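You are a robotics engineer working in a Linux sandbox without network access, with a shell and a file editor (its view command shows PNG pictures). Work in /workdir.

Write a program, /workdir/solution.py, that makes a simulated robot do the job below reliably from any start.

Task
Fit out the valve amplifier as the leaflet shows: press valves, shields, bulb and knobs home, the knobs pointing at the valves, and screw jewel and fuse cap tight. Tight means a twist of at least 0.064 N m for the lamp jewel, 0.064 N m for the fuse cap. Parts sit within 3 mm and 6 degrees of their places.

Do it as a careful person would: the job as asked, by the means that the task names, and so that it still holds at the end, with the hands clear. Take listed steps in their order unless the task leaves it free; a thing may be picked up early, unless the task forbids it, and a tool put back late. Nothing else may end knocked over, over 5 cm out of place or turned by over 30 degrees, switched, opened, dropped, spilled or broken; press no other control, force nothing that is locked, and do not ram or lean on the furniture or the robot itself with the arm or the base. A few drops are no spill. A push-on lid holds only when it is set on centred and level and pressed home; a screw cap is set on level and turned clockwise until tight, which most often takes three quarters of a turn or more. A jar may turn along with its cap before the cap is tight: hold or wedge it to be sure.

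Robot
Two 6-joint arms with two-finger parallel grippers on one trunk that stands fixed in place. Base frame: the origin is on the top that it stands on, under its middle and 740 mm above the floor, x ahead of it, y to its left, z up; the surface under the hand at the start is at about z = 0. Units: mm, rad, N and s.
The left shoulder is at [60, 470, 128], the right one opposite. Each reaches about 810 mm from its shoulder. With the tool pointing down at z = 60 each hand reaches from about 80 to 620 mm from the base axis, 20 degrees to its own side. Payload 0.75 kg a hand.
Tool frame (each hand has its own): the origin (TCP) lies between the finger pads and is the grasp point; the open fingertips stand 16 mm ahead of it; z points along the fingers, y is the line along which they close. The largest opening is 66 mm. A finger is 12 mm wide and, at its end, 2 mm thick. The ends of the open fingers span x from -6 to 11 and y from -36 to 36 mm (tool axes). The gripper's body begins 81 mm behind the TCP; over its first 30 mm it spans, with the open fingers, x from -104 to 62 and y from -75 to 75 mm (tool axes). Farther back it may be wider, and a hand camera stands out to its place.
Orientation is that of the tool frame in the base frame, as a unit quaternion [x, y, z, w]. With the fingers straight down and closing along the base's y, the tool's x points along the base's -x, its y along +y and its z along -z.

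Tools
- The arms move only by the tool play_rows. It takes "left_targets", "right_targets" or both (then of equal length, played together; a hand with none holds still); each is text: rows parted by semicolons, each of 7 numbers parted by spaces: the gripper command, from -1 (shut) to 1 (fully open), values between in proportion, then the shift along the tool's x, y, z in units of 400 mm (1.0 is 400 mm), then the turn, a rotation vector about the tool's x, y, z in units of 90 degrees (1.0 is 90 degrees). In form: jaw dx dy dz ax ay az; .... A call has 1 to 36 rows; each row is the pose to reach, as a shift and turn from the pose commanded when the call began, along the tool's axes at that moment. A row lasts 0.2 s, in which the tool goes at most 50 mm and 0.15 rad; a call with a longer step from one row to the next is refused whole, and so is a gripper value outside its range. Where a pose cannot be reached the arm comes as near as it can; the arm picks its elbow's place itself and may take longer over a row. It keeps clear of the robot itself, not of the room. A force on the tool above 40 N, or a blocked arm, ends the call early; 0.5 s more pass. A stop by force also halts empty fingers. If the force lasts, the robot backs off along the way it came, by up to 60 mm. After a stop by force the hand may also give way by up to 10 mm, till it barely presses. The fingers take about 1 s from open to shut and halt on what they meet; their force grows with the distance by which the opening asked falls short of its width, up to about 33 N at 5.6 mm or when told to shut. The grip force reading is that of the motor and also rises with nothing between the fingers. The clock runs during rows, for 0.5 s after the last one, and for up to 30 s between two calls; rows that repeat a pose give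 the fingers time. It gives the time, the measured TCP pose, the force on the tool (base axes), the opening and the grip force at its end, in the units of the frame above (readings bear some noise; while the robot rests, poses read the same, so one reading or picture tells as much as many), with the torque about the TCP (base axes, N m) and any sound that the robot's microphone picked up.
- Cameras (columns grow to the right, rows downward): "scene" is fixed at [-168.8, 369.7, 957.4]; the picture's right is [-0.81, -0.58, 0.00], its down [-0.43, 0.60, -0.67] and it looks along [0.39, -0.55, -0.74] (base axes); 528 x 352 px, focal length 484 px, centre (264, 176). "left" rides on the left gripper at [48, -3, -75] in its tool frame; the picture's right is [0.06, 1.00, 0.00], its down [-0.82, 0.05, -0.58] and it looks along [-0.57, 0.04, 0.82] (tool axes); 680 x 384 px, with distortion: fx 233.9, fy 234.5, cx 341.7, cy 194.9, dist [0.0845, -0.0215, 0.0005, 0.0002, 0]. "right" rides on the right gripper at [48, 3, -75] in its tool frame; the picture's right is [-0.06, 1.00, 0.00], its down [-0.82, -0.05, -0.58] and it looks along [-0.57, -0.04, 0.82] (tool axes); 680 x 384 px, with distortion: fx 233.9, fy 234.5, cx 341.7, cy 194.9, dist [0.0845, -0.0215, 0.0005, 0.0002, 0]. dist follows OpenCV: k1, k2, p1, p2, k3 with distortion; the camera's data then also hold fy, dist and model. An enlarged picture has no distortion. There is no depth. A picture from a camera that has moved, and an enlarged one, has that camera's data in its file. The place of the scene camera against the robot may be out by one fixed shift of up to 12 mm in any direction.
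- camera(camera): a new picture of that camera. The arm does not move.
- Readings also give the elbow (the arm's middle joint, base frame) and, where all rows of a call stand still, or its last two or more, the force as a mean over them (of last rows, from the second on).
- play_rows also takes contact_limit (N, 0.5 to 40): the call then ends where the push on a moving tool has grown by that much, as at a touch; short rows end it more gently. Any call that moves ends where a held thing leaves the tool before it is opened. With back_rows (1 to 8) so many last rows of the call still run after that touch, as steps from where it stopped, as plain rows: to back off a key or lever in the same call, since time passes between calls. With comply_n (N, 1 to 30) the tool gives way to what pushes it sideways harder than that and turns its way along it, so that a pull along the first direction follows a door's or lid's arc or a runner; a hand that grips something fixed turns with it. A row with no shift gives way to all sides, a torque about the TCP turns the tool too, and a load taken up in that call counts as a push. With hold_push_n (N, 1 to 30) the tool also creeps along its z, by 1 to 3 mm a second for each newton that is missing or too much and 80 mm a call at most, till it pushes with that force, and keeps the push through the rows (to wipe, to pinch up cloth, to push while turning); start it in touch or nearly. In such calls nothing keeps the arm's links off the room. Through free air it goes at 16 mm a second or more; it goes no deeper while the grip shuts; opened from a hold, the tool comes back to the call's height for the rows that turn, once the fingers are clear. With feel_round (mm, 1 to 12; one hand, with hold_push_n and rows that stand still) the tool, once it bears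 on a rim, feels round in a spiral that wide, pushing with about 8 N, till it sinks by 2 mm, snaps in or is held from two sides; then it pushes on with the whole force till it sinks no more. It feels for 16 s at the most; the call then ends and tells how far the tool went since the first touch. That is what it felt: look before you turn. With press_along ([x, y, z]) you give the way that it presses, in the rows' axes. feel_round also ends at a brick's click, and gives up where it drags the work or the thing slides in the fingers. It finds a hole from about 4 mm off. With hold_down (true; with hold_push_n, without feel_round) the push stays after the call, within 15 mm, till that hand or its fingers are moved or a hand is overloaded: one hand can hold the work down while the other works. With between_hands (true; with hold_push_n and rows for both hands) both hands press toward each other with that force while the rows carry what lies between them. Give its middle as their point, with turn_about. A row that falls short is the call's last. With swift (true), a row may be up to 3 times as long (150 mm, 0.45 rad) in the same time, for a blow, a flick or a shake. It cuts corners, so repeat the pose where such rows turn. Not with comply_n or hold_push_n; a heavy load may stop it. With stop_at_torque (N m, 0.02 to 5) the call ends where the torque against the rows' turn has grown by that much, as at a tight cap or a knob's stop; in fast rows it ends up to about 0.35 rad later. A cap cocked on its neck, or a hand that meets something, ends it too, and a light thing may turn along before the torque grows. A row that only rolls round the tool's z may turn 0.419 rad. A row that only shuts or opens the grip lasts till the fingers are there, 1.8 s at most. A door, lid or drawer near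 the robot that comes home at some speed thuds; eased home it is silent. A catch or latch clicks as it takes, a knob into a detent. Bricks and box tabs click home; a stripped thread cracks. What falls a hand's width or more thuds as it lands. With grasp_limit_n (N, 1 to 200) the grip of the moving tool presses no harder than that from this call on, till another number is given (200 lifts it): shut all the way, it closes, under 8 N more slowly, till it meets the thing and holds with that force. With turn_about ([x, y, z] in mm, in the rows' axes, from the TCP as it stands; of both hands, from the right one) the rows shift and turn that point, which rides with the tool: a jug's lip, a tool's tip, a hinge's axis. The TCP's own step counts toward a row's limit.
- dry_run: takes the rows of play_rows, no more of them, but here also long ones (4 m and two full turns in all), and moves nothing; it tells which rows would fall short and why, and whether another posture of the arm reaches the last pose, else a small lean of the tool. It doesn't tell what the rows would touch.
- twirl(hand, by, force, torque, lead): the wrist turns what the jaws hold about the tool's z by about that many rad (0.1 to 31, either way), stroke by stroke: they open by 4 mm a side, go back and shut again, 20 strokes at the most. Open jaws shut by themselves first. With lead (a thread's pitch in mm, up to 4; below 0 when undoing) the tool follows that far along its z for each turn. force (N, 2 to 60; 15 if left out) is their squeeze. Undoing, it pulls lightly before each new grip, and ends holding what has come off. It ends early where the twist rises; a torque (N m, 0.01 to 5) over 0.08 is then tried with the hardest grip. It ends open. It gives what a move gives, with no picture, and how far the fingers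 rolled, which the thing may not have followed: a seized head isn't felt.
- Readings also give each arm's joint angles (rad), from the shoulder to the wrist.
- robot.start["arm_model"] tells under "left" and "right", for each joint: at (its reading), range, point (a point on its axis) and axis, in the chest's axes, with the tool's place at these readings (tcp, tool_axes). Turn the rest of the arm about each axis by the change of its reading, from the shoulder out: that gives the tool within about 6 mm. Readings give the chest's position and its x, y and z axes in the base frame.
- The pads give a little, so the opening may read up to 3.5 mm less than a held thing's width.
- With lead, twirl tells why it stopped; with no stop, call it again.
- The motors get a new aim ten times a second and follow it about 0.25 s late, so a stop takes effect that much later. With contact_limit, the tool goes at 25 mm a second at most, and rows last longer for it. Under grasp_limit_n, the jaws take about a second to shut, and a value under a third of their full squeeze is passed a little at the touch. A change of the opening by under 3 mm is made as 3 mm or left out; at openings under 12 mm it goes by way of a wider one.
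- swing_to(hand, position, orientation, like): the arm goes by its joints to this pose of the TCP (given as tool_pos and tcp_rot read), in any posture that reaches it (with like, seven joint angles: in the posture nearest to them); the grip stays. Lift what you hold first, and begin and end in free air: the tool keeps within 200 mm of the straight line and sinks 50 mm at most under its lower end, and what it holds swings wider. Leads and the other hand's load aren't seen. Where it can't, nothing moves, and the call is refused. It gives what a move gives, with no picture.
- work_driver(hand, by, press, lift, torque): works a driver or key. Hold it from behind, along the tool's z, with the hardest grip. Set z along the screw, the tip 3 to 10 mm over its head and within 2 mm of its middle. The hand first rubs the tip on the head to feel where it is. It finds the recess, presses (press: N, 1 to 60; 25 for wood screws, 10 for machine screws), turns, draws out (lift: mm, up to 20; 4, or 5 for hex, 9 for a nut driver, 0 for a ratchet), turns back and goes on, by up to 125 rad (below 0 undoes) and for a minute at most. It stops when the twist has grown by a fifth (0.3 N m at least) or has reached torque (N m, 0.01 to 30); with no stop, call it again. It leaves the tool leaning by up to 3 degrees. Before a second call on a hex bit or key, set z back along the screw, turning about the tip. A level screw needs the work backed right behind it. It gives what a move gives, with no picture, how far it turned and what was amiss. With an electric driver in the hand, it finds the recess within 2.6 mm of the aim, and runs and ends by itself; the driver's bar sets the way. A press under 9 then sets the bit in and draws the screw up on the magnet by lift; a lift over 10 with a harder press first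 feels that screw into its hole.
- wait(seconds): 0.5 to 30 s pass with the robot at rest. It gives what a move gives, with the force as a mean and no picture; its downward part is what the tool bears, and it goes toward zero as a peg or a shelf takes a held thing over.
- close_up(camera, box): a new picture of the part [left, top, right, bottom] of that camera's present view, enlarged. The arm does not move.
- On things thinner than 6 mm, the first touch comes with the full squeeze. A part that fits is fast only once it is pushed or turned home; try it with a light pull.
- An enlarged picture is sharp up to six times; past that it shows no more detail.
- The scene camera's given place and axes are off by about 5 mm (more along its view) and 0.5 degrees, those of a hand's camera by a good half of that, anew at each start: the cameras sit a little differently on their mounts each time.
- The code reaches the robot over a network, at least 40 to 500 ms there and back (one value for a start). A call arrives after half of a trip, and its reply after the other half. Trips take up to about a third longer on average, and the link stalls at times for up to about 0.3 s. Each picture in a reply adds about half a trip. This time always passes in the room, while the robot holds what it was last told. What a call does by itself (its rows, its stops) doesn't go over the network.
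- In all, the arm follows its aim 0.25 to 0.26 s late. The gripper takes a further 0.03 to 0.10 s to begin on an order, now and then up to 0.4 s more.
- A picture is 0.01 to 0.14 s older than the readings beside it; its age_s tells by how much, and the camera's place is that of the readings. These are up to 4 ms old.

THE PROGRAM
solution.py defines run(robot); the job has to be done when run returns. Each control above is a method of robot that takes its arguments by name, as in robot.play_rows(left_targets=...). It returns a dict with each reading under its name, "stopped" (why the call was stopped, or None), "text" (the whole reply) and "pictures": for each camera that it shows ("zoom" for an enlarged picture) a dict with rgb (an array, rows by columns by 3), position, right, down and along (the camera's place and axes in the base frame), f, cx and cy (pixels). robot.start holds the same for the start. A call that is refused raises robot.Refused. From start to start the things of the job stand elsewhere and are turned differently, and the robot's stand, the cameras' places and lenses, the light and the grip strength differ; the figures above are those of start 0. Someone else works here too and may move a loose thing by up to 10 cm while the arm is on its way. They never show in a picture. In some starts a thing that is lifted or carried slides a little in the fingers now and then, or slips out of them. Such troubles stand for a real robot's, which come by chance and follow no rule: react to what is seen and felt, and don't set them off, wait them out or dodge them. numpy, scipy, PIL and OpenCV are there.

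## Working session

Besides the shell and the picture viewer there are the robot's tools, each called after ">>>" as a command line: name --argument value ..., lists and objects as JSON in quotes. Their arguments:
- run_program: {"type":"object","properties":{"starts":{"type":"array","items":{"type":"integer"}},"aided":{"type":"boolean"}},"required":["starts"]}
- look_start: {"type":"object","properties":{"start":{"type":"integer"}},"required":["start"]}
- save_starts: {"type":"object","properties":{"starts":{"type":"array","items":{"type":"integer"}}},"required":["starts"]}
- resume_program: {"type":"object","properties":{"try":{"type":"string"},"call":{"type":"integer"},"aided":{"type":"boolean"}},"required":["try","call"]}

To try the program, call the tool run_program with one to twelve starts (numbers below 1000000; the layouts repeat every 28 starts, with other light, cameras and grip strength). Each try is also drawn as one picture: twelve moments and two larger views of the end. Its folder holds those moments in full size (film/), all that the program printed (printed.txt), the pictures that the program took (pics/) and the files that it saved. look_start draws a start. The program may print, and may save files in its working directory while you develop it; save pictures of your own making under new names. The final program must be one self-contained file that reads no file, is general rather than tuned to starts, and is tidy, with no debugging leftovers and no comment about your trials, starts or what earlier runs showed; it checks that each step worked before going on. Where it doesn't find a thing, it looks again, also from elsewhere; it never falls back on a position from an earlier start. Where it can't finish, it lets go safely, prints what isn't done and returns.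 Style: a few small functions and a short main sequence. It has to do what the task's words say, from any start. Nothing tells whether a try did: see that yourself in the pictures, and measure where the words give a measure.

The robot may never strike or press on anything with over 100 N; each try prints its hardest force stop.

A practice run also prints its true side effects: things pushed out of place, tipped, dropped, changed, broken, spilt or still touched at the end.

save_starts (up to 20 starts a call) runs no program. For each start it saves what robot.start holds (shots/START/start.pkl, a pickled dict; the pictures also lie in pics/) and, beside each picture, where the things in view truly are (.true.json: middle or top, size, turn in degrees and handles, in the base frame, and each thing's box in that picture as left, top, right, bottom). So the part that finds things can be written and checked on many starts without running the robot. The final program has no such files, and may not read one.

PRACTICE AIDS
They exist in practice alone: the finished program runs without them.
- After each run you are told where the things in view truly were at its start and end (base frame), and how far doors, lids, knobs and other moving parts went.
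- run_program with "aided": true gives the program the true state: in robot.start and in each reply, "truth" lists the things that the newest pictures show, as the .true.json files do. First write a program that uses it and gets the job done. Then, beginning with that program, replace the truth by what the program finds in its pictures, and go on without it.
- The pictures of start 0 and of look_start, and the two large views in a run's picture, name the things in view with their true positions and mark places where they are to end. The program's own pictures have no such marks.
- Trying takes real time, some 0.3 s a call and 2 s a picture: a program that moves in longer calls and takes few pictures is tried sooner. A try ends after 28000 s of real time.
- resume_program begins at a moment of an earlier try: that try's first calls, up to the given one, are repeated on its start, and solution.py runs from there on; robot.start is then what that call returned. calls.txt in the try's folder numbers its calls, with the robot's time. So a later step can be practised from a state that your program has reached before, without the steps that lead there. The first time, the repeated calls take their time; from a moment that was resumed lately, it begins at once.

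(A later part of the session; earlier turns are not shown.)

View /workdir/runs/052_start4159/film.png

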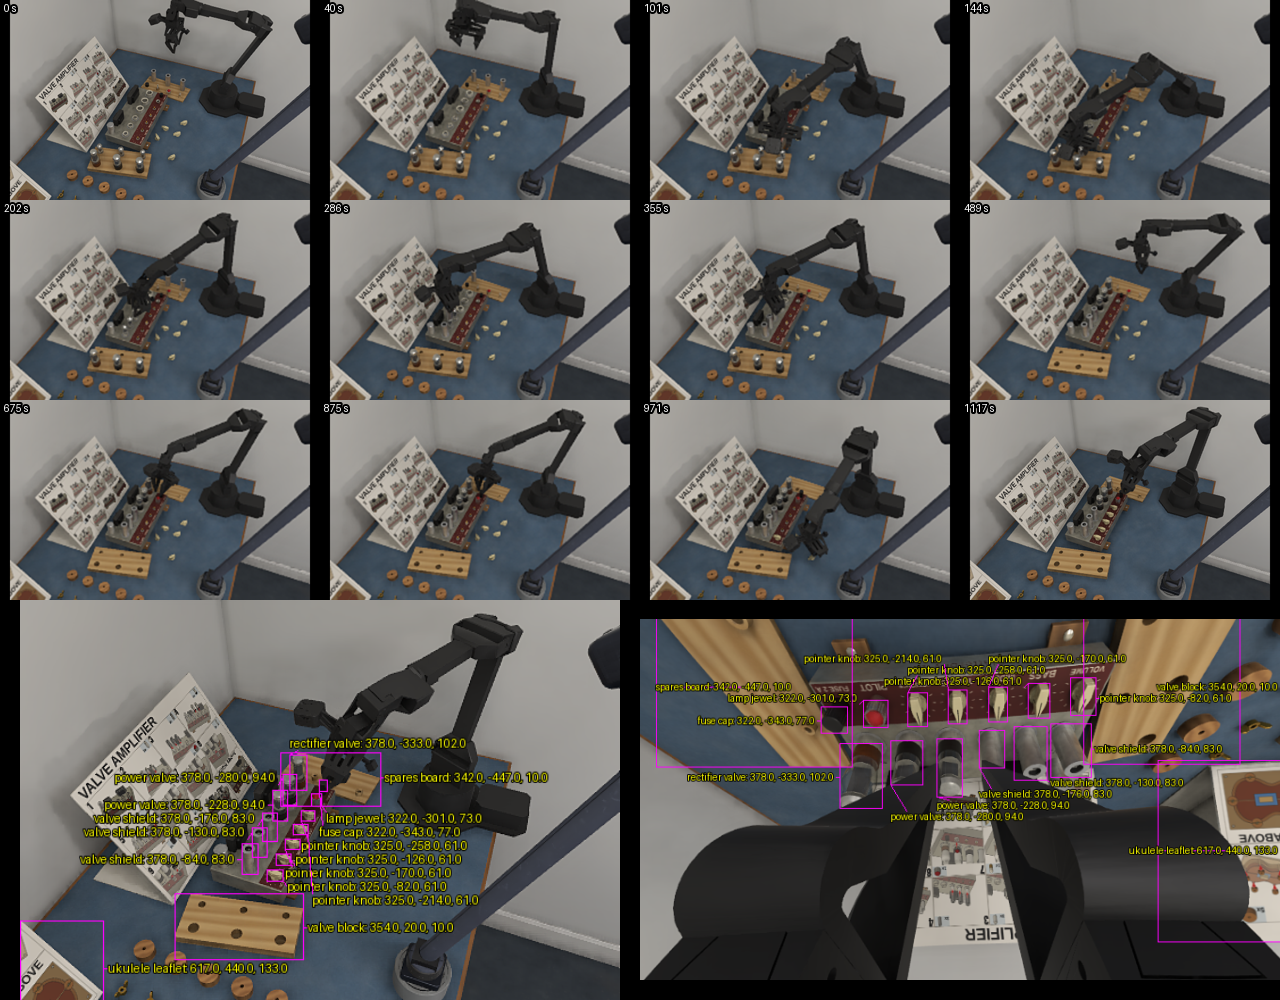

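View /workdir/runs/052_start4070/film.png

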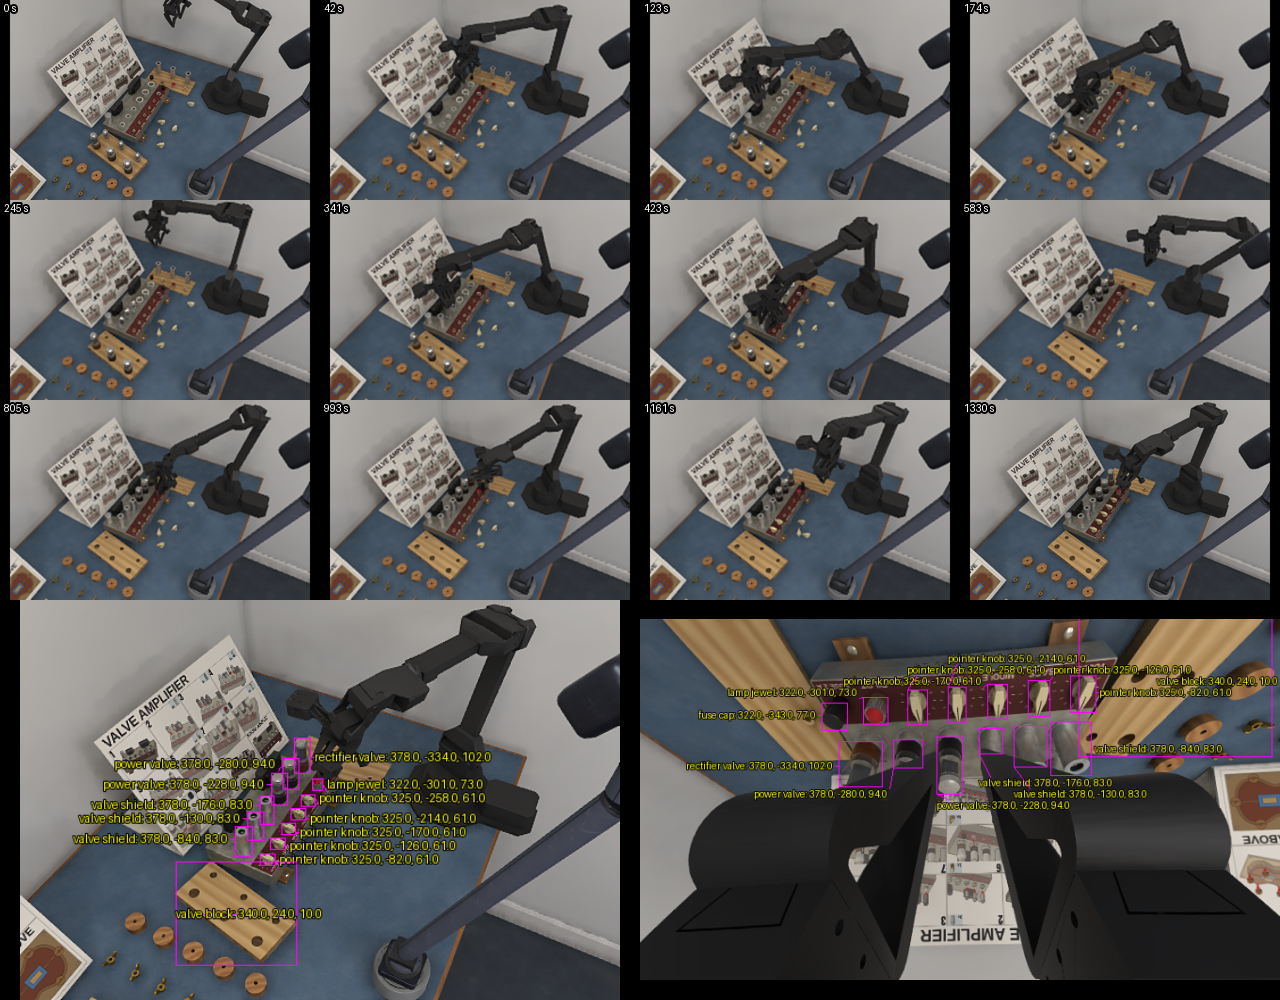

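```bash
cd /workdir; sed -n 1,420p solution.py
```

```text
"""Fits out the valve amplifier with the right arm and its hand camera.

Lengths are in mm. Places are given in the chassis frame: its origin lies on the chassis top in the
row of sockets, x runs from the front panel to the valves, y along the row and z up. A stance is
(x, y, z, yaw, pitch): where the working point of the hand is, and how the hand is turned and leans
outward, in degrees.
"""
import re
from contextlib import suppress
from dataclasses import dataclass

import cv2
import numpy as np
from numpy.linalg import inv, norm
from scipy.optimize import least_squares
from scipy.spatial.transform import Rotation


class Trouble(Exception):
    """A step that could not be done."""


# ---------------------------------------------------------------- geometry

def pose_of(turn=(0, 0, 0), shift=(0, 0, 0)):
    """The 4x4 pose with this rotation vector and translation."""
    pose = np.eye(4)
    pose[:3, :3], pose[:3, 3] = cv2.Rodrigues(np.array(turn, float))[0], shift
    return pose


def pose_from_axes(axes, position):
    return pose_of(Rotation.from_matrix(np.transpose(axes)).as_rotvec(), position)


def turn_of(pose):
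    return Rotation.from_matrix(pose[:3, :3]).as_rotvec()


def apply(pose, points):
    return np.asarray(points, float) @ pose[:3, :3].T + pose[:3, 3]


def heading(vector):
    return np.degrees(np.arctan2(vector[1], vector[0]))


def wrap(degrees):
    return (degrees + 180) % 360 - 180


def upright(position, yaw=0):
    return pose_of((0, 0, np.radians(yaw)), position)


def tool_pose(stance, tip, roll=0):
    """The pose of the tool whose point tip is at the stance, tilted sideways by roll radians."""
    lean = pose_of((roll, 0, 0)) @ pose_of((0, np.radians(180 - stance[4]), 0))
    return upright(stance[:3], stance[3]) @ lean @ pose_of(shift=-np.asarray(tip))


def stance_of(tool, tip):
    return np.r_[apply(tool, tip), heading(tool[:3, 1]) - 90, np.degrees(np.arctan2(-tool[2, 0], -tool[2, 2]))]


def raised(stance, height):
    return stance + np.array([0, 0, height, 0, 0])


# ---------------------------------------------------------------- what things look like
# An edge list has one row for each point: place, tangent (the inside lies to its left) and the
# weights on red, green and blue by which the inside exceeds the outside.

LIGHT, DARK = np.full(3, 1 / 3), np.full(3, -1 / 3)
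REDDER, YELLOWER, BLUER = (0.6, -1, 0), (0.5, 0.7, -1), (-1.5, -1.5, 3)
SILVER, MICA, GLASS, SMOKE = (170, 165, 155), (110, 103, 93), (170, 158, 140), (112, 98, 80)
SLATE, BLACK = (54, 52, 50), (46, 38, 29)
RUBY, BROWN, CREAM = (173, 46, 44), (80, 47, 24), (200, 188, 148)

TABLE = -51.5
SMALL_SOCKETS = [(0, 126), (0, 80), (0, 34)]
LARGE_SOCKETS = [(0, -18), (0, -70), (0, -124)]
SHAFTS = [(-56.1, y) for y in (128, 84, 40, -4, -48)]
PILOT, FUSE_HOLDER = (-56.1, -91), (-56.1, -133)


def arc(centre, radius, count, colour, first=0, last=360):
    angles = np.radians(np.linspace(first, last, count, endpoint=False))
    cos, sin, flat = np.cos(angles), np.sin(angles), np.zeros(count)
    return np.c_[centre + radius * np.c_[cos, sin, flat], -sin, cos, flat, np.tile(colour, (count, 1))]


def line(start, end, count, colour):
    way = np.subtract(end, start)
    points = start + (np.arange(count)[:, None] + 0.5) / count * way
    return np.c_[points, np.tile(np.r_[way / norm(way), colour], (count, 1))]


def chassis_edges():
    """Socket rims and flanges, the red panel, the shafts with their marks and the lamp holder."""
    edges = [arc((*PILOT, 11), 9.6, 24, LIGHT)]
    for sockets, height, rim, flange in ((SMALL_SOCKETS, 9.4, 10.65, 15.6), (LARGE_SOCKETS, 15.4, 16.05, 20.15)):
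        for socket in sockets:
            edges += [arc((*socket, height), rim, 40, LIGHT), arc((*socket, 0.8), flange, 16, BLUER, 90, 270)]
    panel = [(-29.1, -151.7, 0), (-29.1, 151.7, 0), (-78.8, 151.7, 0), (-78.8, -151.7, 0)]
    edges += [line(panel[k - 1], panel[k], (20, 100)[k % 2], REDDER) for k in range(4)]
    for x, y in SHAFTS:
        edges += [arc((x, y, 12.5), 3, 8, YELLOWER, -90, 90),
                  line((-36, y + 0.4, 0), (-31, y + 0.4, 0), 5, DARK),
                  line((-31, y - 0.4, 0), (-36, y - 0.4, 0), 5, DARK)]
    return np.concatenate(edges)


def finger_edges(opening):
    """The outer side, the end and the inner side of both fingers, in the tool frame."""
    sides = [((16.12, 19.6, -23.77), (8.52, 4.4, 12.52), 24), ((7.79, -0.09, 16), (0.6, -0.14, 16), 4),
             ((-2.43, 0.1, 12.71), (-22.04, 5.67, -39.89), 30)]
    finger = np.concatenate([line(*side, DARK) for side in sides])
    finger[:, 1] += opening / 2
    return np.r_[finger, finger * (1, -1, 1, -1, 1, -1, 1, 1, 1)]


def lathe(*profile):
    """The points of a convex round solid, from (height, radius) pairs."""
    return np.concatenate([arc((0, 0, z), radius, 36, LIGHT)[:, :3] for z, radius in profile])


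def prism(half_plan, *heights):
    """The points of a convex solid that is mirrored about its x axis."""
    return np.array([(x, side * y, z) for x, y in half_plan for side in (1, -1) for z in heights], float)


@dataclass(eq=False)
class Kind:
    """A kind of part. Its own frame has the origin in the middle of its foot."""
    name: str
    places: list      # where on the chassis the parts go
    lookout: tuple    # the stance from which its stock is seen
    foot: float       # height of the foot over the table while it is in stock
    radius: float
    height: float
    grasp: float      # height of the pads' middle over the foot
    width: float      # the opening that a good grip reads
    entry: float      # height of the foot when it first meets its place
    home: float       # height of the foot when it is in, before any screwing
    fixing: str       # "snap", "drop" or "screw"
    solids: list      # (points, colour) from the top down; one with no colour only hides the rest
    force: float = 7  # newtons that it is pressed with at the most
    drag: float = 0   # newtons that it may take to lead it in
    hole: float = 0   # width of the hole in its top
    pointed: bool = False
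    bulged: bool = False  # whether its glass lets it roll sideways between the pads

    @property
    def gape(self):
        """How far the fingers open to take it."""
        return self.width + (17 if self.pointed else 13)

    @property
    def span(self):
        """How far the fingers open to pass round it whichever way it points."""
        return 2 * self.radius + 8

    @property
    def pitch(self):
        """The lean of the hand that suits it best."""
        return 20 if self.fixing == "screw" else 0

    @property
    def depth(self):
        return self.entry - self.home

    @property
    def tall(self):
        """Whether a push on its foot easily swivels it between the fingers."""
        return self.height > 50

    def swivel(self, roll, lean, turn=0):
        """Its motion when it rolls, leans and turns by these angles about the point between the pads."""
        return pose_of((roll, lean, turn), (0, 0, self.grasp)) @ pose_of(shift=(0, 0, -self.grasp))


OVER_TRAY, OVER_BOARD, OVER_KNOBS = (-70, 105, 210, 90, 25), (5, -135, 250, -90, 18), (-205, -5, 240, 0, 5)
OCTAL_MICA, OCTAL_BASE = lathe((44.5, 13.6)), lathe((14.5, 15.6), (35, 16))

KINDS = [
    Kind("small valve", SMALL_SOCKETS, OVER_TRAY, 13, 10.5, 59, 23, 19.2, 9.4, 0.7, "snap", [
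        (lathe((47.8, 10.4), (53, 8.9), (56, 6), (57, 2)), SILVER), (lathe((40, 9.3)), MICA),
        (lathe((9.5, 10.4), (47.5, 10.4)), SMOKE)], force=24, drag=13),
    Kind("shield", SMALL_SOCKETS, OVER_BOARD, 8, 12.9, 64, 45, 23.8, 60, 0, "snap", [
        (lathe((64, 6.9)), BLACK), (lathe((64, 12.9)), SILVER)], force=30, drag=3, hole=16),
    Kind("power valve", LARGE_SOCKETS[:2], OVER_TRAY, 6, 16, 86, 48, 27.6, 15.4, 0, "snap", [
        (lathe((76.5, 14.6), (82.6, 12.6), (86, 4)), SILVER), (lathe((46, 11), (70, 13.6)), None),
        (OCTAL_MICA, MICA), (OCTAL_BASE, BLACK)], force=30, drag=10),
    Kind("rectifier", LARGE_SOCKETS[2:], OVER_TRAY, 6, 18.5, 101, 60, 35.4, 15.4, 0, "snap", [
        (lathe((92.3, 13.5), (98.7, 11), (101, 4)), SILVER), (lathe((46, 11), (86, 13)), None),
        (OCTAL_MICA, MICA), (OCTAL_BASE, BROWN)], force=30, drag=10, bulged=True),
    Kind("bulb", [PILOT], OVER_BOARD, 8, 5, 27, 20, 8.7, 11, -1.5, "snap", [
        (lathe((14.1, 4.7), (17.2, 5.2), (23.6, 5.1), (27.2, 3.1)), GLASS), (lathe((10.8, 6)), BROWN)], force=22),
    Kind("jewel", [PILOT], OVER_BOARD, 8, 10.3, 24, 13, 19.8, 25.5, 12, "screw", [
        (lathe((16.7, 8.6), (18.7, 8.7), (23.5, 5.3), (24, 1)), RUBY)]),
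    Kind("fuse", [FUSE_HOLDER], OVER_BOARD, 8, 3.1, 32, 26, 5.1, 17, -1.8, "drop", [
        (lathe((31.6, 3.1), (32, 2.5)), SILVER), (lathe((11, 3), (31.4, 3)), GLASS)]),
    Kind("fuse cap", [FUSE_HOLDER], OVER_BOARD, 8, 9.5, 18, 12, 17.7, 30, 19.5, "screw", [
        (lathe((18, 9.5)), SLATE), (lathe((1, 9.4), (18, 9.5)), BLACK)]),
    Kind("knob", SHAFTS, OVER_KNOBS, 0, 19, 16, 12.5, 10.3, 12.5, 3.4, "snap", [
        (prism([(1, 0.5), (17.4, 0.5)], 16), BLACK),
        (prism([(-12.7, 4), (-1, 5.4), (3, 5.3), (18.7, 1.1)], 1, 15.5), CREAM),
        (lathe((0, 10), (4.2, 10)), CREAM)], force=26, drag=5, pointed=True),
]


# ---------------------------------------------------------------- seeing

def tone(colours):
    """Colours in a space where brightness counts for less than hue."""
    logs = np.log(colours + 10)
    return logs - 0.7 * logs.mean(-1, keepdims=True)


class Picture:
    """A picture from the hand camera. Points are given to it in the camera's frame."""

    def __init__(self, shot, joints, opening):
        self.colours = cv2.GaussianBlur(shot["rgb"].astype(np.float32), (0, 0), 0.7)
        self.focal = np.array([shot["f"], shot.get("fy", shot["f"])])
        self.centre = np.array([shot["cx"], shot["cy"]]) - 0.5
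        self.distortion = shot.get("dist", (0, 0))[:2]
        self.joints, self.opening = joints, opening
        self.camera = np.eye(4)

    def project(self, points):
        flat = points[..., :2] / np.maximum(points[..., 2:], 1)
        squared = np.minimum(flat[..., :1] ** 2 + flat[..., 1:] ** 2, 2.8)
        bend = 1 + self.distortion[0] * squared + self.distortion[1] * squared ** 2
        return flat * bend * self.focal + self.centre

    def sample(self, pixels):
        """Colours at a 2-D array of pixels; NaN where nothing can be seen."""
        return cv2.remap(self.colours, pixels.astype(np.float32), None, cv2.INTER_LINEAR, borderValue=[np.nan] * 3)

    def hide(self, points):
        hull = cv2.convexHull(self.project(points).astype(np.int32))
        cv2.fillConvexPoly(self.colours, hull, [np.nan] * 3)

    def trace(self, edges, pose):
        """The pixels of the edges of a thing at this pose, and their outward normals."""
        pixels = self.project(apply(pose, edges[:, :3]))
        along = self.project(apply(pose, edges[:, :3] + 0.05 * edges[:, 3:6])) - pixels
        return pixels, np.c_[-along[:, 1], along[:, 0]] / (norm(along, axis=1)[:, None] + 1e-12)

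    def steps(self, edges, pose, reach, least):
        """The strongest colour step within reach pixels across each edge point, where there is one."""
        pixels, normals = self.trace(edges, pose)
        offsets = np.arange(-reach - 1.5, reach + 1.51, 0.5)
        across = pixels[:, None] + offsets[:, None] * normals[:, None]
        along = (normals[:, ::-1] * (1, -1))[:, None]
        colours = sum(self.sample(across + k * along) for k in (-1.2, 0, 1.2)) / 3
        profile = np.einsum("nsc,nc->ns", colours, edges[:, 6:])
        drop = profile[:, :-4] - profile[:, 4:]
        best = np.clip(np.nan_to_num(drop).argmax(1), 1, drop.shape[1] - 2)
        before, peak, after = (drop[np.arange(len(best)), best + k] for k in (-1, 0, 1))
        fraction = np.clip(0.5 * (before - after) / np.minimum(before - 2 * peak + after, -1e-6), -1, 1)
        found = (peak > least) & (peak >= before) & (peak >= after)
        spots = pixels + (offsets[best + 2] + fraction / 2)[:, None] * normals
        return edges[found, :3], spots[found], normals[found]

    def outline(self, kind, pose, count):
        """The visible outline of a part at this pose, as an edge list with colours for weights."""
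        edges, covers = [], []
        for points, colour in kind.solids:
            pixels = self.project(apply(pose, points)).astype(np.float32)
            hull = cv2.convexHull(pixels, clockwise=True, returnPoints=False)[:, 0]
            if colour is not None:
                ring = np.r_[hull, hull[0]]
                run = np.r_[0, np.cumsum(norm(np.diff(pixels[ring], axis=0), axis=1))]
                at = (np.arange(count) + 0.5) / count * run[-1]
                side = np.searchsorted(run, at) - 1
                way = points[ring[side + 1]] - points[ring[side]]
                places = points[ring[side]] + way * ((at - run[side]) / np.diff(run)[side])[:, None]
                seen = [all(cv2.pointPolygonTest(cover, tuple(pixel), True) < -1 for cover in covers)
                        for pixel in self.project(apply(pose, places))]
                edges.append(np.c_[places, way / norm(way, axis=1)[:, None], np.tile(colour, (count, 1))][seen])
            covers.append(pixels[hull])
        return np.concatenate(edges)

    def likeness(self, kind, pose, shifts=((0, 0, 0),), slack=0.0):
        """How well (up to 1) a part shows at each shift along its own axes, give or take slack mm."""
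        pose = inv(self.camera) @ pose
        edges = self.outline(kind, pose, 32)
        gap = max(1.5, slack * self.focal[0] / max(pose[2, 3], 1)) * self.trace(edges, pose)[1]
        pixels = self.project(apply(pose, edges[:, :3]) + (shifts @ pose[:3, :3].T)[:, None])
        wanted = tone(edges[:, 6:]).astype(np.float32)
        inside, outside = (norm(tone(self.sample(pixels + side * gap)) - wanted, axis=2) for side in (-1, 1))
        return np.nan_to_num(np.clip((outside - inside) / (0.05 + inside / 2), -1, 1)).mean(1)

    def crispness(self, kind, pose):
        """How much (up to 1) of a part's outline lies on sharp edges, whatever their colours."""
        pose = inv(self.camera) @ pose
        pixels, normals = self.trace(self.outline(kind, pose, 32), pose)
        gap = max(1.5, 0.4 * self.focal[0] / pose[2, 3]) * normals
        tones = tone(self.sample(pixels + np.multiply.outer((-3, -1, 1, 3), gap)))
        inner, across, outer = norm(np.diff(tones, axis=0), axis=2)
        sharp = np.clip((across - np.minimum(inner, outer)) / 0.08, -1, 1)
        return np.nansum(sharp) / max(np.isfinite(sharp).sum(), len(sharp) / 2)

    def contrasts(self, kind, pose):
        """The outline of a part, weighted by how its colours differ from what lies around it."""
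        edges = self.outline(kind, pose, 64)
        pixels, normals = self.trace(edges, pose)
        around = self.sample((pixels + 1.5 * self.focal[0] / pose[2, 3] * normals)[None])[0]
        edges[:, 6:] = (edges[:, 6:] - around) / (norm(edges[:, 6:] - around, axis=1)[:, None] + 1)
        return edges


def fit(views, place, spread, reaches, least=8):
    """Finds the parameters for which a thing at place(parameters) lies on the edges in the pictures.

    views are pairs of a picture and a function that gives the edge list for a pose; spread is the
    parameters' prior spread about zero. Returns them, their covariance and how many points agree.
    """
    spread = np.array(spread, float)
    values = np.zeros(len(spread))
    for reach in reaches:
        poses = [place(values + change) for change in np.r_[[0 * spread], np.diag(1e-3 * spread)]]
        errors = []
        for picture, shape in views:
            points, spots, normals = picture.steps(shape(poses[0]), poses[0], reach, least)
            errors.append([((picture.project(apply(pose, points)) - spots) * normals).sum(1) for pose in poses])
        errors = np.concatenate(errors, axis=1)
        error, slope = errors[0], (errors[1:] - errors[0]).T / 1e-3
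        step, scale = np.zeros(len(spread)), max(reach / 3, 0.4)
        for soft in (1.5, 1.5, 1, 1, 1, 1):
            weight = 1 / (1 + ((error + slope @ step) / (scale * soft)) ** 2) ** 2 / (2 * scale) ** 2
            normal = slope.T @ (weight[:, None] * slope) + np.eye(len(spread))
            step = -np.linalg.solve(normal, slope.T @ (weight * error) + values / spread)
        values = values + step * spread
    return values, inv(normal) * np.outer(spread, spread), np.sum(np.abs(error + slope @ step) < 0.7)


def grid(*spans):
    """All combinations of the values from -extent to extent, for each (extent, step)."""
    axes = [step * np.arange(-round(extent / step), round(extent / step) + 1) for extent, step in spans]
    return np.stack(np.meshgrid(*axes, indexing="ij"), -1).reshape(-1, len(axes))


def score_of(match):
    return match[0]


def search(picture, kind, pose, shifts, turns, slack):
    """The best match among these shifts and turns from the pose: (likeness, pose)."""
    turns = turns if kind.pointed else [0]
    scores = np.array([picture.likeness(kind, pose @ upright((0, 0, 0), turn), shifts, slack) for turn in turns])
    turn, shift = np.unravel_index(scores.argmax(), scores.shape)
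    return scores.max(), pose @ upright((0, 0, 0), turns[turn]) @ pose_of(shift=shifts[shift])


def refine(picture, kind, pose, spread, tilt=1e-4):
    """Fits a part from near this pose: (likeness, pose). It may shift by about spread mm along its axes and tilt."""
    def moved(values):
        return pose @ pose_of(shift=values[:3]) @ kind.swivel(*values[3:] * (kind.bulged, 1, kind.pointed))

    to_camera = inv(picture.camera)
    pixel = picture.focal[0] / apply(to_camera @ pose, (0, 0, kind.grasp))[2]
    reaches = np.maximum(pixel * np.array([1.5, 1, 0.6, 0.4, 0.3]), 1.2)
    views = [(picture, lambda seen: picture.contrasts(kind, seen))]
    best = moved(fit(views, lambda values: to_camera @ moved(values), (*spread, tilt / 2, tilt, 0.2), reaches)[0])
    return picture.likeness(kind, best, slack=0.4)[0], best


def best_match(picture, kind, guesses, spread, tilt=1e-4):
    """The best of the fits from these poses: (likeness plus crispness, pose)."""
    matches = [refine(picture, kind, guess, spread, tilt) for guess in guesses]
    return max(((likeness + picture.crispness(kind, pose), pose) for likeness, pose in matches), key=score_of)


def sightings(picture, kind, foot):
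    """Parts of this kind anywhere on the table in view, the likeliest first: (likeness, pose)."""
    cells = grid((330, 30), (420, 30), (0, 1)) + (-45, 0, TABLE + foot)
    pixels = picture.project(apply(inv(picture.camera), cells))
    in_view = (np.abs(pixels - (340, 192)) < (360, 212)).all(1)
    on_chassis = (np.abs(cells[:, :2]) < (70, 145)).all(1)
    cells, shifts = cells[in_view & ~on_chassis], grid((15, 2), (15, 2), (0, 1))
    rough = [search(picture, kind, upright(cell), shifts, range(0, 360, 30), 1.5) for cell in cells]
    found = []
    for _, pose in sorted(rough, key=score_of, reverse=True)[:4 * len(kind.places) + 4]:
        pose = search(picture, kind, pose, grid((10, 1), (10, 1), (0, 1)), range(-30, 211, 15), 0.7)[1]
        found.append(refine(picture, kind, pose, (2, 2, 0.1)))
    kept = []
    for likeness, pose in sorted(found, key=score_of, reverse=True):
        if all(norm(pose[:2, 3] - other[:2, 3]) > 20 for _, other in kept):
            kept.append((likeness, pose))
    return kept


def red_panel(picture):
    """The rough pose of the chassis, from its red panel seen in plan."""
    plan = grid((300, 2), (400, 2), (0, 1)) + (380, -220, -TABLE)
    pixels = picture.project(apply(inv(picture.camera), plan)).reshape(301, 401, 2)
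    red, green, blue = picture.sample(pixels).transpose(2, 0, 1)
    mask = ((red > 1.45 * green + 3) & (green < 1.3 * blue + 3)).astype(np.float32)
    matches = []
    for yaw in range(-40, 41, 2):
        local = apply(upright((0, 0, 0), -yaw), grid((170, 2), (170, 2), (0, 1)))
        beyond = (np.abs(local[:, :2]) - (25, 152)).max(1).reshape(171, 171)
        panel, border = beyond < 0, (beyond > 0) & (beyond < 14)
        score = cv2.filter2D(mask, -1, panel / panel.sum() - border / border.sum(), borderType=cv2.BORDER_CONSTANT)
        matches.append((score.max(), upright(plan[score.argmax()], yaw) @ pose_of(shift=(54, 0, 0))))
    return max(matches, key=score_of)


# ---------------------------------------------------------------- the arm

JOINTS = [0, 1, 3, 4, 5, 6]                        # the readings that belong to real joints
STIFFNESS = np.array([70, 270, 270, 55, 120, 20])  # N m a radian
PADS, FINGERTIPS, WRIST = np.array([3.0, 0, 12]), (3.5, 0, 16), (0, 0, -200)
REACH = 595                                        # from the shoulder to the wrist
MOST_PITCH = 40                                    # a greater lean straightens the wrist
CLEAR = 124                                        # the height at which the hand passes over everything
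```

```bash
cd /workdir; sed -n 420,820p solution.py
```

```text
CLEAR = 124                                        # the height at which the hand passes over everything
FINGER = np.array([(-1.2, -0.3, 16), (7.8, -0.3, 16), (-1.2, 3.5, 16), (8.3, 3.5, 16),
                   (-26, 6.7, -50), (18.2, 6.7, -34), (19, 25, -34), (-26, 30, -50)])


class Kinematics:
    def __init__(self, start):
        model = start["arm_model"]["right"]
        chest = pose_from_axes(start["chest axes"], start["chest position"])
        axes = np.array(model["axis"])[JOINTS] @ chest[:3, :3].T
        self.axes = axes / norm(axes, axis=1)[:, None]
        self.points = apply(chest, np.array(model["point"])[JOINTS])
        self.at, self.limits = np.array(model["at"])[JOINTS], np.array(model["range"])[JOINTS]
        self.tool = chest @ pose_from_axes(model["tool_axes"], model["tcp"])

    def forward(self, joints):
        """The tool's pose and Jacobian."""
        pose, axes, points = np.eye(4), [], []
        for axis, point, angle in zip(self.axes, self.points, joints - self.at):
            axes.append(pose[:3, :3] @ axis)
            points.append(apply(pose, point))
            pose = pose @ pose_of(axis * angle, point) @ pose_of(shift=-point)
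        pose = pose @ self.tool
        return pose, np.r_[np.cross(axes, pose[:3, 3] - points).T, np.transpose(axes)]

    def inverse(self, goal, joints):
        """The joint angles near these that put the tool at the goal."""
        for _ in range(60):
            pose, jacobian = self.forward(joints)
            error = np.r_[goal[:3, 3] - pose[:3, 3], 200 * turn_of(goal @ inv(pose))]
            if norm(error) < 0.01:
                break
            jacobian[3:] *= 200
            step = np.linalg.solve(jacobian.T @ jacobian + 25 * np.eye(6), jacobian.T @ error)
            joints = np.clip(joints + step * min(1, 0.4 / np.abs(step).max()), *self.limits.T)
        return joints


class Arm:
    """The right arm, moved by where it truly is rather than by where it reads."""

    def __init__(self, robot):
        self.robot, self.kinematics = robot, Kinematics(robot.start)
        self.chassis = np.eye(4)       # the chassis frame in the base frame
        self.offsets = np.zeros(6)     # true joint angles less their readings
        self.hand = pose_of(shift=(0, -0.3, -1.2))  # the true tool frame in that of the joints' model
        self.tip, self.roll, self.jaw = PADS, 0, 1.0
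        self.sounds = []
        self.sense = np.zeros(6)       # the way that each joint turned last
        self.trim = np.zeros(3)        # the shift that makes up for the arm's error at this place
        self.read(robot.start)
        self.forget_goal()
        self.adrift = False            # whether a stop has changed the commanded pose
        self.lens = robot.start["pictures"]["right"]
        self.read_mount = self.mount = inv(self.reading) @ self.camera_reading(self.lens)

    @staticmethod
    def camera_reading(shot):
        return pose_from_axes([shot["right"], shot["down"], shot["along"]], shot["position"])

    def read(self, reply):
        self.reading = pose_of(Rotation.from_quat(reply["right_tcp_rot"]).as_rotvec(), reply["right_tool_pos"])
        self.joints = self.kinematics.inverse(self.reading, np.array(reply["right_joint angles"])[JOINTS])
        self.opening, self.stopped = reply["right_opening"], reply.get("stopped")
        self.force, self.twist = reply["right_contact_force"][2], reply["right_torque"][2]
        self.sounds += re.findall(r"\w+", " ".join(re.findall("heard: (.*)", reply.get("text", ""))))

    def snapped(self):
        """Whether a snap was heard and no pop after it."""
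        return [sound for sound in self.sounds if sound in ("snap", "pop")][-1:] == ["snap"]

    def forget_goal(self):
        self.command, self.goal, self.push = self.reading, self.stance(), 0

    def tool(self, joints):
        """The tool's true pose at these joint readings."""
        return inv(self.chassis) @ self.kinematics.forward(joints + self.offsets)[0] @ self.hand

    def stance(self):
        return self.unwound(stance_of(self.tool(self.joints), self.tip))

    def shoulder(self):
        return apply(inv(self.chassis), self.kinematics.points[1])

    def unwound(self, stance):
        """The same stance, with its yaw within half a turn of the way that the arm points."""
        way = heading(stance[:3] - self.shoulder())
        return np.r_[stance[:3], way + wrap(stance[3] - way), stance[4]]

    def within_reach(self, stance):
        """The stance, drawn toward the shoulder as far as the arm's length demands."""
        wrist = apply(tool_pose(stance, self.tip), WRIST) - self.shoulder()
        share = min(1, np.sqrt(REACH ** 2 - wrist[2] ** 2) / norm(wrist[:2]))
        return stance + np.r_[(share - 1) * wrist[:2], 0, 0, 0]

    def work_at(self, tip, roll=0):
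        """Makes this point of the tool frame the one that stances refer to, and sets the hand's sideways tilt."""
        self.goal = np.r_[apply(tool_pose(self.goal, self.tip, self.roll), tip), self.goal[3:]]
        self.tip, self.roll = np.array(tip, float), roll

    def play(self, poses, **options):
        """Plays tool poses, as they read."""
        for first in range(0, len(poses), 36):
            batch = poses[first:first + 36]
            steps = [inv(self.command) @ pose for pose in batch]
            rows = [np.r_[self.jaw, step[:3, 3] / 400, turn_of(step) / (np.pi / 2)] for step in steps]
            text = ";".join(" ".join(f"{value:.5f}" for value in row) for row in rows)
            self.read(self.robot.play_rows(right_targets=text, **options))
            self.command = batch[-1]
            if self.stopped:
                self.forget_goal()
                self.adrift = True
                break

    def feel(self):
        """Bears down lightly and feels round for a hole, then eases the sideways strain that this leaves."""
        self.play([self.command] * 3, hold_push_n=5, feel_round=4, press_along=(-self.command[2, :3]).tolist())
        self.forget_goal()
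        self.anchor()

    def grip(self, opening):
        self.jaw = np.clip(opening / 33 - 1, -1, 1)
        self.play([self.command])

    def aim(self, joints, push):
        """The pose to command so that the soft joints come to these readings and push down.

        Friction and weight leave each joint off its aim by some thousandths of a radian, by the way it turned last.
        """
        tool, jacobian = self.kinematics.forward(joints)
        lag_forward = np.array([-1, 2.5, 0, -1.5, -3, -2]) / 1000
        lag_back = np.array([1, -0.088 * jacobian[2, 1] - 8.6, 18, 1.5, 3, 2]) / 1000
        lag = (lag_forward + lag_back) / 2 + self.sense * (lag_forward - lag_back) / 2
        lever = (jacobian[2] + np.cross(jacobian[3:].T, tool[:3, :3] @ self.tip)[:, 2]) / 1000
        return self.kinematics.forward(joints - lag - lever * push / STIFFNESS)[0]

    def move(self, goal, step=30, push=0, rest=0, **options):
        """Goes straight to a stance in rows of step mm, to end pushing down with push newtons."""
        def joints_for(stance, near):
            pose = self.chassis @ tool_pose(self.within_reach(stance), self.tip, self.roll) @ inv(self.hand)
            return self.kinematics.inverse(pose, near + self.offsets) - self.offsets

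        goal = np.array(goal, float)
        way = goal - self.goal
        count = int(np.ceil(max(norm(way[:3]) / step, norm(way[3:]) / 6, abs(push - self.push) / 5, 1)))
        joints, poses = joints_for(self.goal, self.joints), [self.command]
        for share in np.arange(1, count + 1) / count:
            joints, before = joints_for(self.goal + share * way, joints), joints
            self.sense = np.clip(self.sense + (joints - before) / 0.001, -1, 1)
            trim = pose_of(shift=self.chassis[:3, :3] @ self.trim)
            poses += rows_between(poses[-1], trim @ self.aim(joints, self.push + share * (push - self.push)))
        self.goal, self.push = goal, push
        self.play(poses[1:] + poses[-1:] * rest, **options)

    def anchor(self):
        """Makes the robot's commanded pose known again, by naming it outright."""
        position, turn = self.command[:3, 3].tolist(), Rotation.from_matrix(self.command[:3, :3]).as_quat().tolist()
        posture = np.insert(self.joints, 2, 0).tolist()
        self.read(self.robot.swing_to(hand="right", position=position, orientation=turn, like=posture))
        self.adrift = False

    def travel(self, goal):
        """Rises clear of everything and goes over a stance."""
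        self.trim = np.zeros(3)
        if self.goal[2] < CLEAR - 5:
            self.move(raised(self.goal, CLEAR - self.goal[2]))
        if self.adrift:
            self.anchor()
        self.move(raised(np.array(goal, float), max(0, CLEAR - goal[2])), rest=1)

    def lower(self, goal, *heights):
        """Comes down through these heights over a stance, trimming away the error at each."""
        for height in heights:
            self.move(raised(goal, height), step=15)
            if self.stopped or self.force > 25:
                raise Trouble("the hand has met something on its way down")
            self.trim = self.trim + (raised(goal, height) - self.stance())[:3] * (0.7, 0.7, 0.5)

    def look(self, box=None):
        """A picture of the whole view or of a box in it, with the fingers left in."""
        if box is None:
            shot = self.robot.camera(camera="right")["pictures"]["right"]
        else:
            shot = self.robot.close_up(camera="right", box=[int(edge) for edge in box])["pictures"]["zoom"]
        joints = self.kinematics.inverse(self.camera_reading(shot) @ inv(self.read_mount), self.joints)
        picture = Picture(shot, joints, self.opening)
        picture.camera = self.tool(joints) @ self.mount
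        return picture

    def look_past_fingers(self, box):
        picture = self.look(box)
        for side in (1, -1):
            picture.hide(apply(inv(self.mount), (FINGER + (0, self.opening / 2, 0)) * (1, side, 1)))
        return picture

    def look_at(self, kind, pose, margin):
        """An enlarged picture of a part at this pose and of margin mm around it."""
        corners = grid(*[(kind.radius + margin,) * 2] * 2, (kind.height / 2,) * 2) + (0, 0, kind.height / 2)
        corners = apply(inv(self.tool(self.joints) @ self.mount) @ pose, corners)
        pixels = Picture(self.lens, self.joints, self.opening).project(corners)
        half = np.array([680, 384]) * np.clip(np.max(np.ptp(pixels, axis=0) / (1360, 768)), 0.1, 0.5)
        middle = np.clip((pixels.min(0) + pixels.max(0)) / 2, half, (680, 384) - half)
        return self.look_past_fingers(np.r_[middle - half, middle + half])


def rows_between(start, end):
    """Poses from start to end, no farther apart than a row can go."""
    turn, shift = turn_of(end @ inv(start)), end[:3, 3] - start[:3, 3]
    count = int(max(norm(shift) / 46, norm(turn) / 0.14)) + 1
    return [pose_of(turn * share, start[:3, 3] + shift * share) @ pose_of(turn_of(start))
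            for share in np.arange(1, count + 1) / count]


# ---------------------------------------------------------------- calibration

PIVOT = pose_of(shift=(0, 0, 100))  # a point ahead of the camera, about which its errors are reckoned


def find_mount(arm):
    """Finds where the camera sits on the hand, from the dark fingers against the wall."""
    arm.move((266, -527, 287, -50, 35), rest=1)
    views = []
    for opening in (66, 22, 44):
        arm.grip(opening)
        views.append((arm.look(), lambda _, edges=finger_edges(arm.opening): edges))
    arm.grip(66)

    def mount(values):
        return pose_of(values[:3], arm.read_mount[:3, 3] + values[3:]) @ pose_of(turn_of(arm.read_mount))

    spread, reaches = [0.006] * 3 + [5] * 3, (30, 25, 20, 12, 6, 3, 2, 1.2)
    values, _, agree = fit(views, lambda values: inv(mount(values)), spread, reaches, 15)
    if agree < 120:
        raise Trouble("the fingers were not found in the hand camera")
    arm.mount = mount(values)


def find_chassis(arm):
    """Finds the chassis roughly and returns the picture that showed it."""
    for x, y in ((330, -240), (260, -200), (380, -300)):
        arm.move((x, y, 314, 0, 0), rest=1)
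        picture = arm.look()
        score, chassis = red_panel(picture)
        if score > 0.3:
            arm.chassis = chassis
            arm.forget_goal()
            return picture
    raise Trouble("the chassis was not found")


def sight(picture, expected, extent):
    """Fits the chassis from first guesses up to extent mm off: (its pose from PIVOT, covariance, points that agree)."""
    edges, fits = chassis_edges(), []
    for x, y, roll in grid((extent, 12), (extent, 12), (extent / 170, 0.07)):
        guess = pose_of((0, 0, roll), (x, y, 0)) @ expected
        values, covariance, agree = fit([(picture, lambda _: edges)], lambda v: PIVOT @ pose_of(v[:3], v[3:]) @ guess,
                                        [0.05] * 3 + [9] * 3, (12, 9, 7, 5, 3, 2, 1.5, 1.2))
        fits.append((pose_of(values[:3], values[3:]) @ guess, covariance, agree))
    return max(fits, key=lambda result: result[2])


def calibrate(arm):
    """Finds the chassis and the joints' offsets together, from views of the chassis from all round."""
    find_mount(arm)
    picture = find_chassis(arm)
    chassis, hand, sights = arm.chassis, arm.hand, []
    spread = np.array([0.1, 20, 20, 10, 0.002, 0.01, 0.01, 0.05, 0.03, 0.05] + [0.003] * 3 + [0.3] * 3)

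    def misfit(scaled):
        values = scaled * spread
        arm.chassis = chassis @ pose_of((0, 0, values[0]), values[1:4])
        arm.offsets, arm.hand = values[4:10], hand @ arm.mount @ pose_of(values[10:13], values[13:]) @ inv(arm.mount)
        errors = [(weight, inv(seen @ arm.tool(joints) @ arm.mount @ PIVOT)) for joints, seen, weight in sights]
        return np.concatenate([scaled] + [weight @ np.r_[turn_of(error), error[:3, 3]] for weight, error in errors])

    scaled = np.zeros(len(spread))
    for stance in (None, (-25, -70, 134, -45, 0), (-142, -60, 116, 0, 30), (-77, -34, 115, 60, 25),
                   (-20, 30, 134, 80, 0), (-30, 70, 94, 10, 0), (-30, -60, 94, 0, 0)):
        if stance:
            arm.move(stance, rest=1)
            picture = arm.look()
        expected = inv(arm.tool(picture.joints) @ arm.mount @ PIVOT)
        seen, covariance, agree = sight(picture, expected, 12 if len(sights) < 4 else 0)
        if agree >= 200:
            weight = np.linalg.cholesky(inv(2 * covariance + np.diag([0.0008] * 3 + [0.15] * 3) ** 2)).T
            sights.append((picture.joints, seen, weight))
            scaled = least_squares(misfit, scaled, loss="soft_l1", f_scale=2, max_nfev=8).x
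            misfit(scaled)
            arm.goal = arm.stance()
    if len(sights) < 5:
        raise Trouble("the chassis was not seen well enough to work on it")


# ---------------------------------------------------------------- room for the hand

ALL_ROUND, PITCHES = np.arange(0, 360, 10), range(-10, MOST_PITCH + 1, 10)


class Bench:
    """Where the parts are: (kind, pose) for the loose ones and for those that are fitted."""

    def __init__(self):
        self.loose, self.fitted = [], []
        self.tried = []  # the stances in which the hand has gone for parts

    def wanted(self, kind):
        return len(kind.places) - sum(other is kind for other, _ in self.fitted)

    def missing(self, kind):
        return self.wanted(kind) - sum(other is kind for other, _ in self.loose)

    def obstacles(self, but):
        """Rounded boxes (x, y, half length, half width, rounding, top) for all that is not at but."""
        boxes = [(0, 0, 78, 151, 2, 0), (58, -75, 16, 39, 2, 48), (58, 71, 14, 29, 2, 38), (58, 131, 0, 0, 13, 48),
                 (-86, 117, 9, 16, 2, TABLE + 4), (-86, -117, 9, 16, 2, TABLE + 4)]
        for kind, pose in self.loose + self.fitted:
            if norm(pose[:2, 3] - but[:2]) > 8:
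                discs = ((-7, 6.5), (0, 7), (8, 5), (15, 4)) if kind.pointed else ((0, kind.radius),)
                boxes += [(*apply(pose, (x, 0, 0))[:2], 0, 0, radius, pose[2, 3] + kind.height) for x, radius in discs]
        # The leaflet leans back behind the chassis, but not where a part stands.
        right = max([-330] + [pose[1, 3] + 50 for _, pose in self.loose if pose[0, 3] > 110 and pose[1, 3] < 0])
        for x in range(115, 260, 15):
            boxes.append((x + 100, (330 + right) / 2, 98, (330 - right) / 2, 2, TABLE + 1.8 * (x - 100)))
        return np.array(boxes)


def hand_points(opening):
    """Points on the fingers, their rail, the camera and the motor block, in the tool frame."""
    points = [grid((22, 22), (79, 8), (0, 1)) + (0, 0, -73), grid((11, 11), (18, 9), (0, 1)) + (53, 0, -73),
              grid((27, 9), (32, 8), (0, 1)) + (-88, 0, -97)]
    for back in range(0, 90, 8):
        outside, half = min(2 + 0.42 * back, 26), min(4.5 + 0.38 * back, 29)
        middle = (3 - 0.05 * back, (opening + outside) / 2, 16 - back)
        section = grid((half, half / 2), (outside / 2, outside / 2), (0, 1)) + middle
        points += [section, section * (1, -1, 1)]
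    return np.concatenate(points)


def clearance(arm, stance, hand, obstacles):
    """The hand's gap to the obstacles and the arm's base at a stance, or less where the arm is near its limits."""
    tool = tool_pose(stance, PADS)
    points = apply(tool, hand)[:, None]
    outside = np.maximum(np.abs(points[..., :2] - obstacles[:, :2]) - obstacles[:, 2:4], 0)
    beside, over = norm(outside, axis=2) - obstacles[:, 4], points[..., 2] - obstacles[:, 5]
    gap = np.where(over > 0, np.hypot(np.maximum(beside, 0), over), beside).min()
    wrist = apply(tool, WRIST) - arm.shoulder()
    to_base = norm((points - arm.shoulder())[..., :2], axis=2).min() - 86
    stretch, fold = REACH + 5 - norm(wrist + (0, 0, 55)), norm(wrist[:2] * (1, 0.63)) - 120
    return min(gap, to_base, stretch, fold, 165 - abs(wrap(stance[3] - heading(wrist))))


def stances(arm, bench, kind, foot, yaws, pitch, opening):
    """(clearance, stance) for gripping a part that has its foot here, for each yaw."""
    hand, obstacles = hand_points(opening), bench.obstacles(foot)
    height = kind.grasp + kind.pointed * abs(pitch) / 15  # leaning fingers must still clear a knob's skirt
    options = [arm.unwound(np.r_[foot + (0, 0, height), yaw, pitch]) for yaw in yaws]
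    return [(clearance(arm, stance, hand, obstacles), stance) for stance in options]


def best_stance(arm, bench, kind, pose, yaws, pitch, opening):
    """The roomiest and plainest of these stances at a part: (merit, clearance, stance)."""
    foot, merits = pose[:3, 3], []
    for gap, stance in stances(arm, bench, kind, foot, yaws, pitch, opening):
        awkward = abs(stance[3] - heading(foot - arm.shoulder())) / 50 + abs(pitch - kind.pitch) / 15
        askew = kind.pointed * abs(wrap(2 * (stance[3] - heading(pose[:3, 0])))) / 20
        failed = sum(norm((stance - other) / (10, 10, 10, 25, 8)) < 1 for other in bench.tried)
        merits.append((min(gap, 7) + 3 * min(gap - 3, 0) - awkward - askew - 2 * failed, gap, stance))
    return max(merits, key=score_of)


def plan(arm, bench, kind, pose, place):
    """The best stances to take a part and to fit it, with the same lean of the hand."""
    along_pointer = [(heading(pose[:3, 0]) + flip + np.arange(-40, 41, 10), [flip]) for flip in (0, 180)]
    ways = along_pointer if kind.pointed else [(ALL_ROUND, ALL_ROUND)]
    pairs = [(best_stance(arm, bench, kind, pose, taking, pitch, kind.gape),
              best_stance(arm, bench, kind, upright((*place, kind.home)), fitting, pitch, kind.width + 9))
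             for pitch in PITCHES for taking, fitting in ways]
    return max(pairs, key=lambda pair: pair[0][0] + pair[1][0])


def any_hold(arm, bench, kind, pose):
    """The best stance to get a knob out of a tight spot, with the fingers round it any way at all."""
    return max((best_stance(arm, bench, kind, pose, ALL_ROUND, pitch, kind.span) for pitch in PITCHES), key=score_of)


def free_spot(arm, bench, kind, yaw, pitch):
    """The place on the table before the chassis with the most room to stand a part on."""
    def room(spot):
        gap = stances(arm, bench, kind, spot, [yaw], pitch, arm.opening + 9)[0][0]
        return min([gap + 45, 60] + [norm(spot - pose[:3, 3]) for _, pose in bench.loose])

    return max(grid((30, 30), (90, 30), (0, 1)) + (-180, 0, TABLE), key=room)


def sweep(arm, bench, kind, place, pitch):
    """The widest free stroke for screwing at a place: its first and last yaw."""
    yaws = heading(np.r_[place, 0] - arm.shoulder()) + np.arange(-100, 101, 5)
    free = [gap > 3 for gap, _ in stances(arm, bench, kind, np.r_[place, kind.home - 3], yaws, pitch, kind.width + 7)]
    spans = [(last - first, yaws[last], yaws[first]) for last in range(len(yaws)) for first in range(last)
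             if all(free[first:last + 1])]
    if not spans:
```

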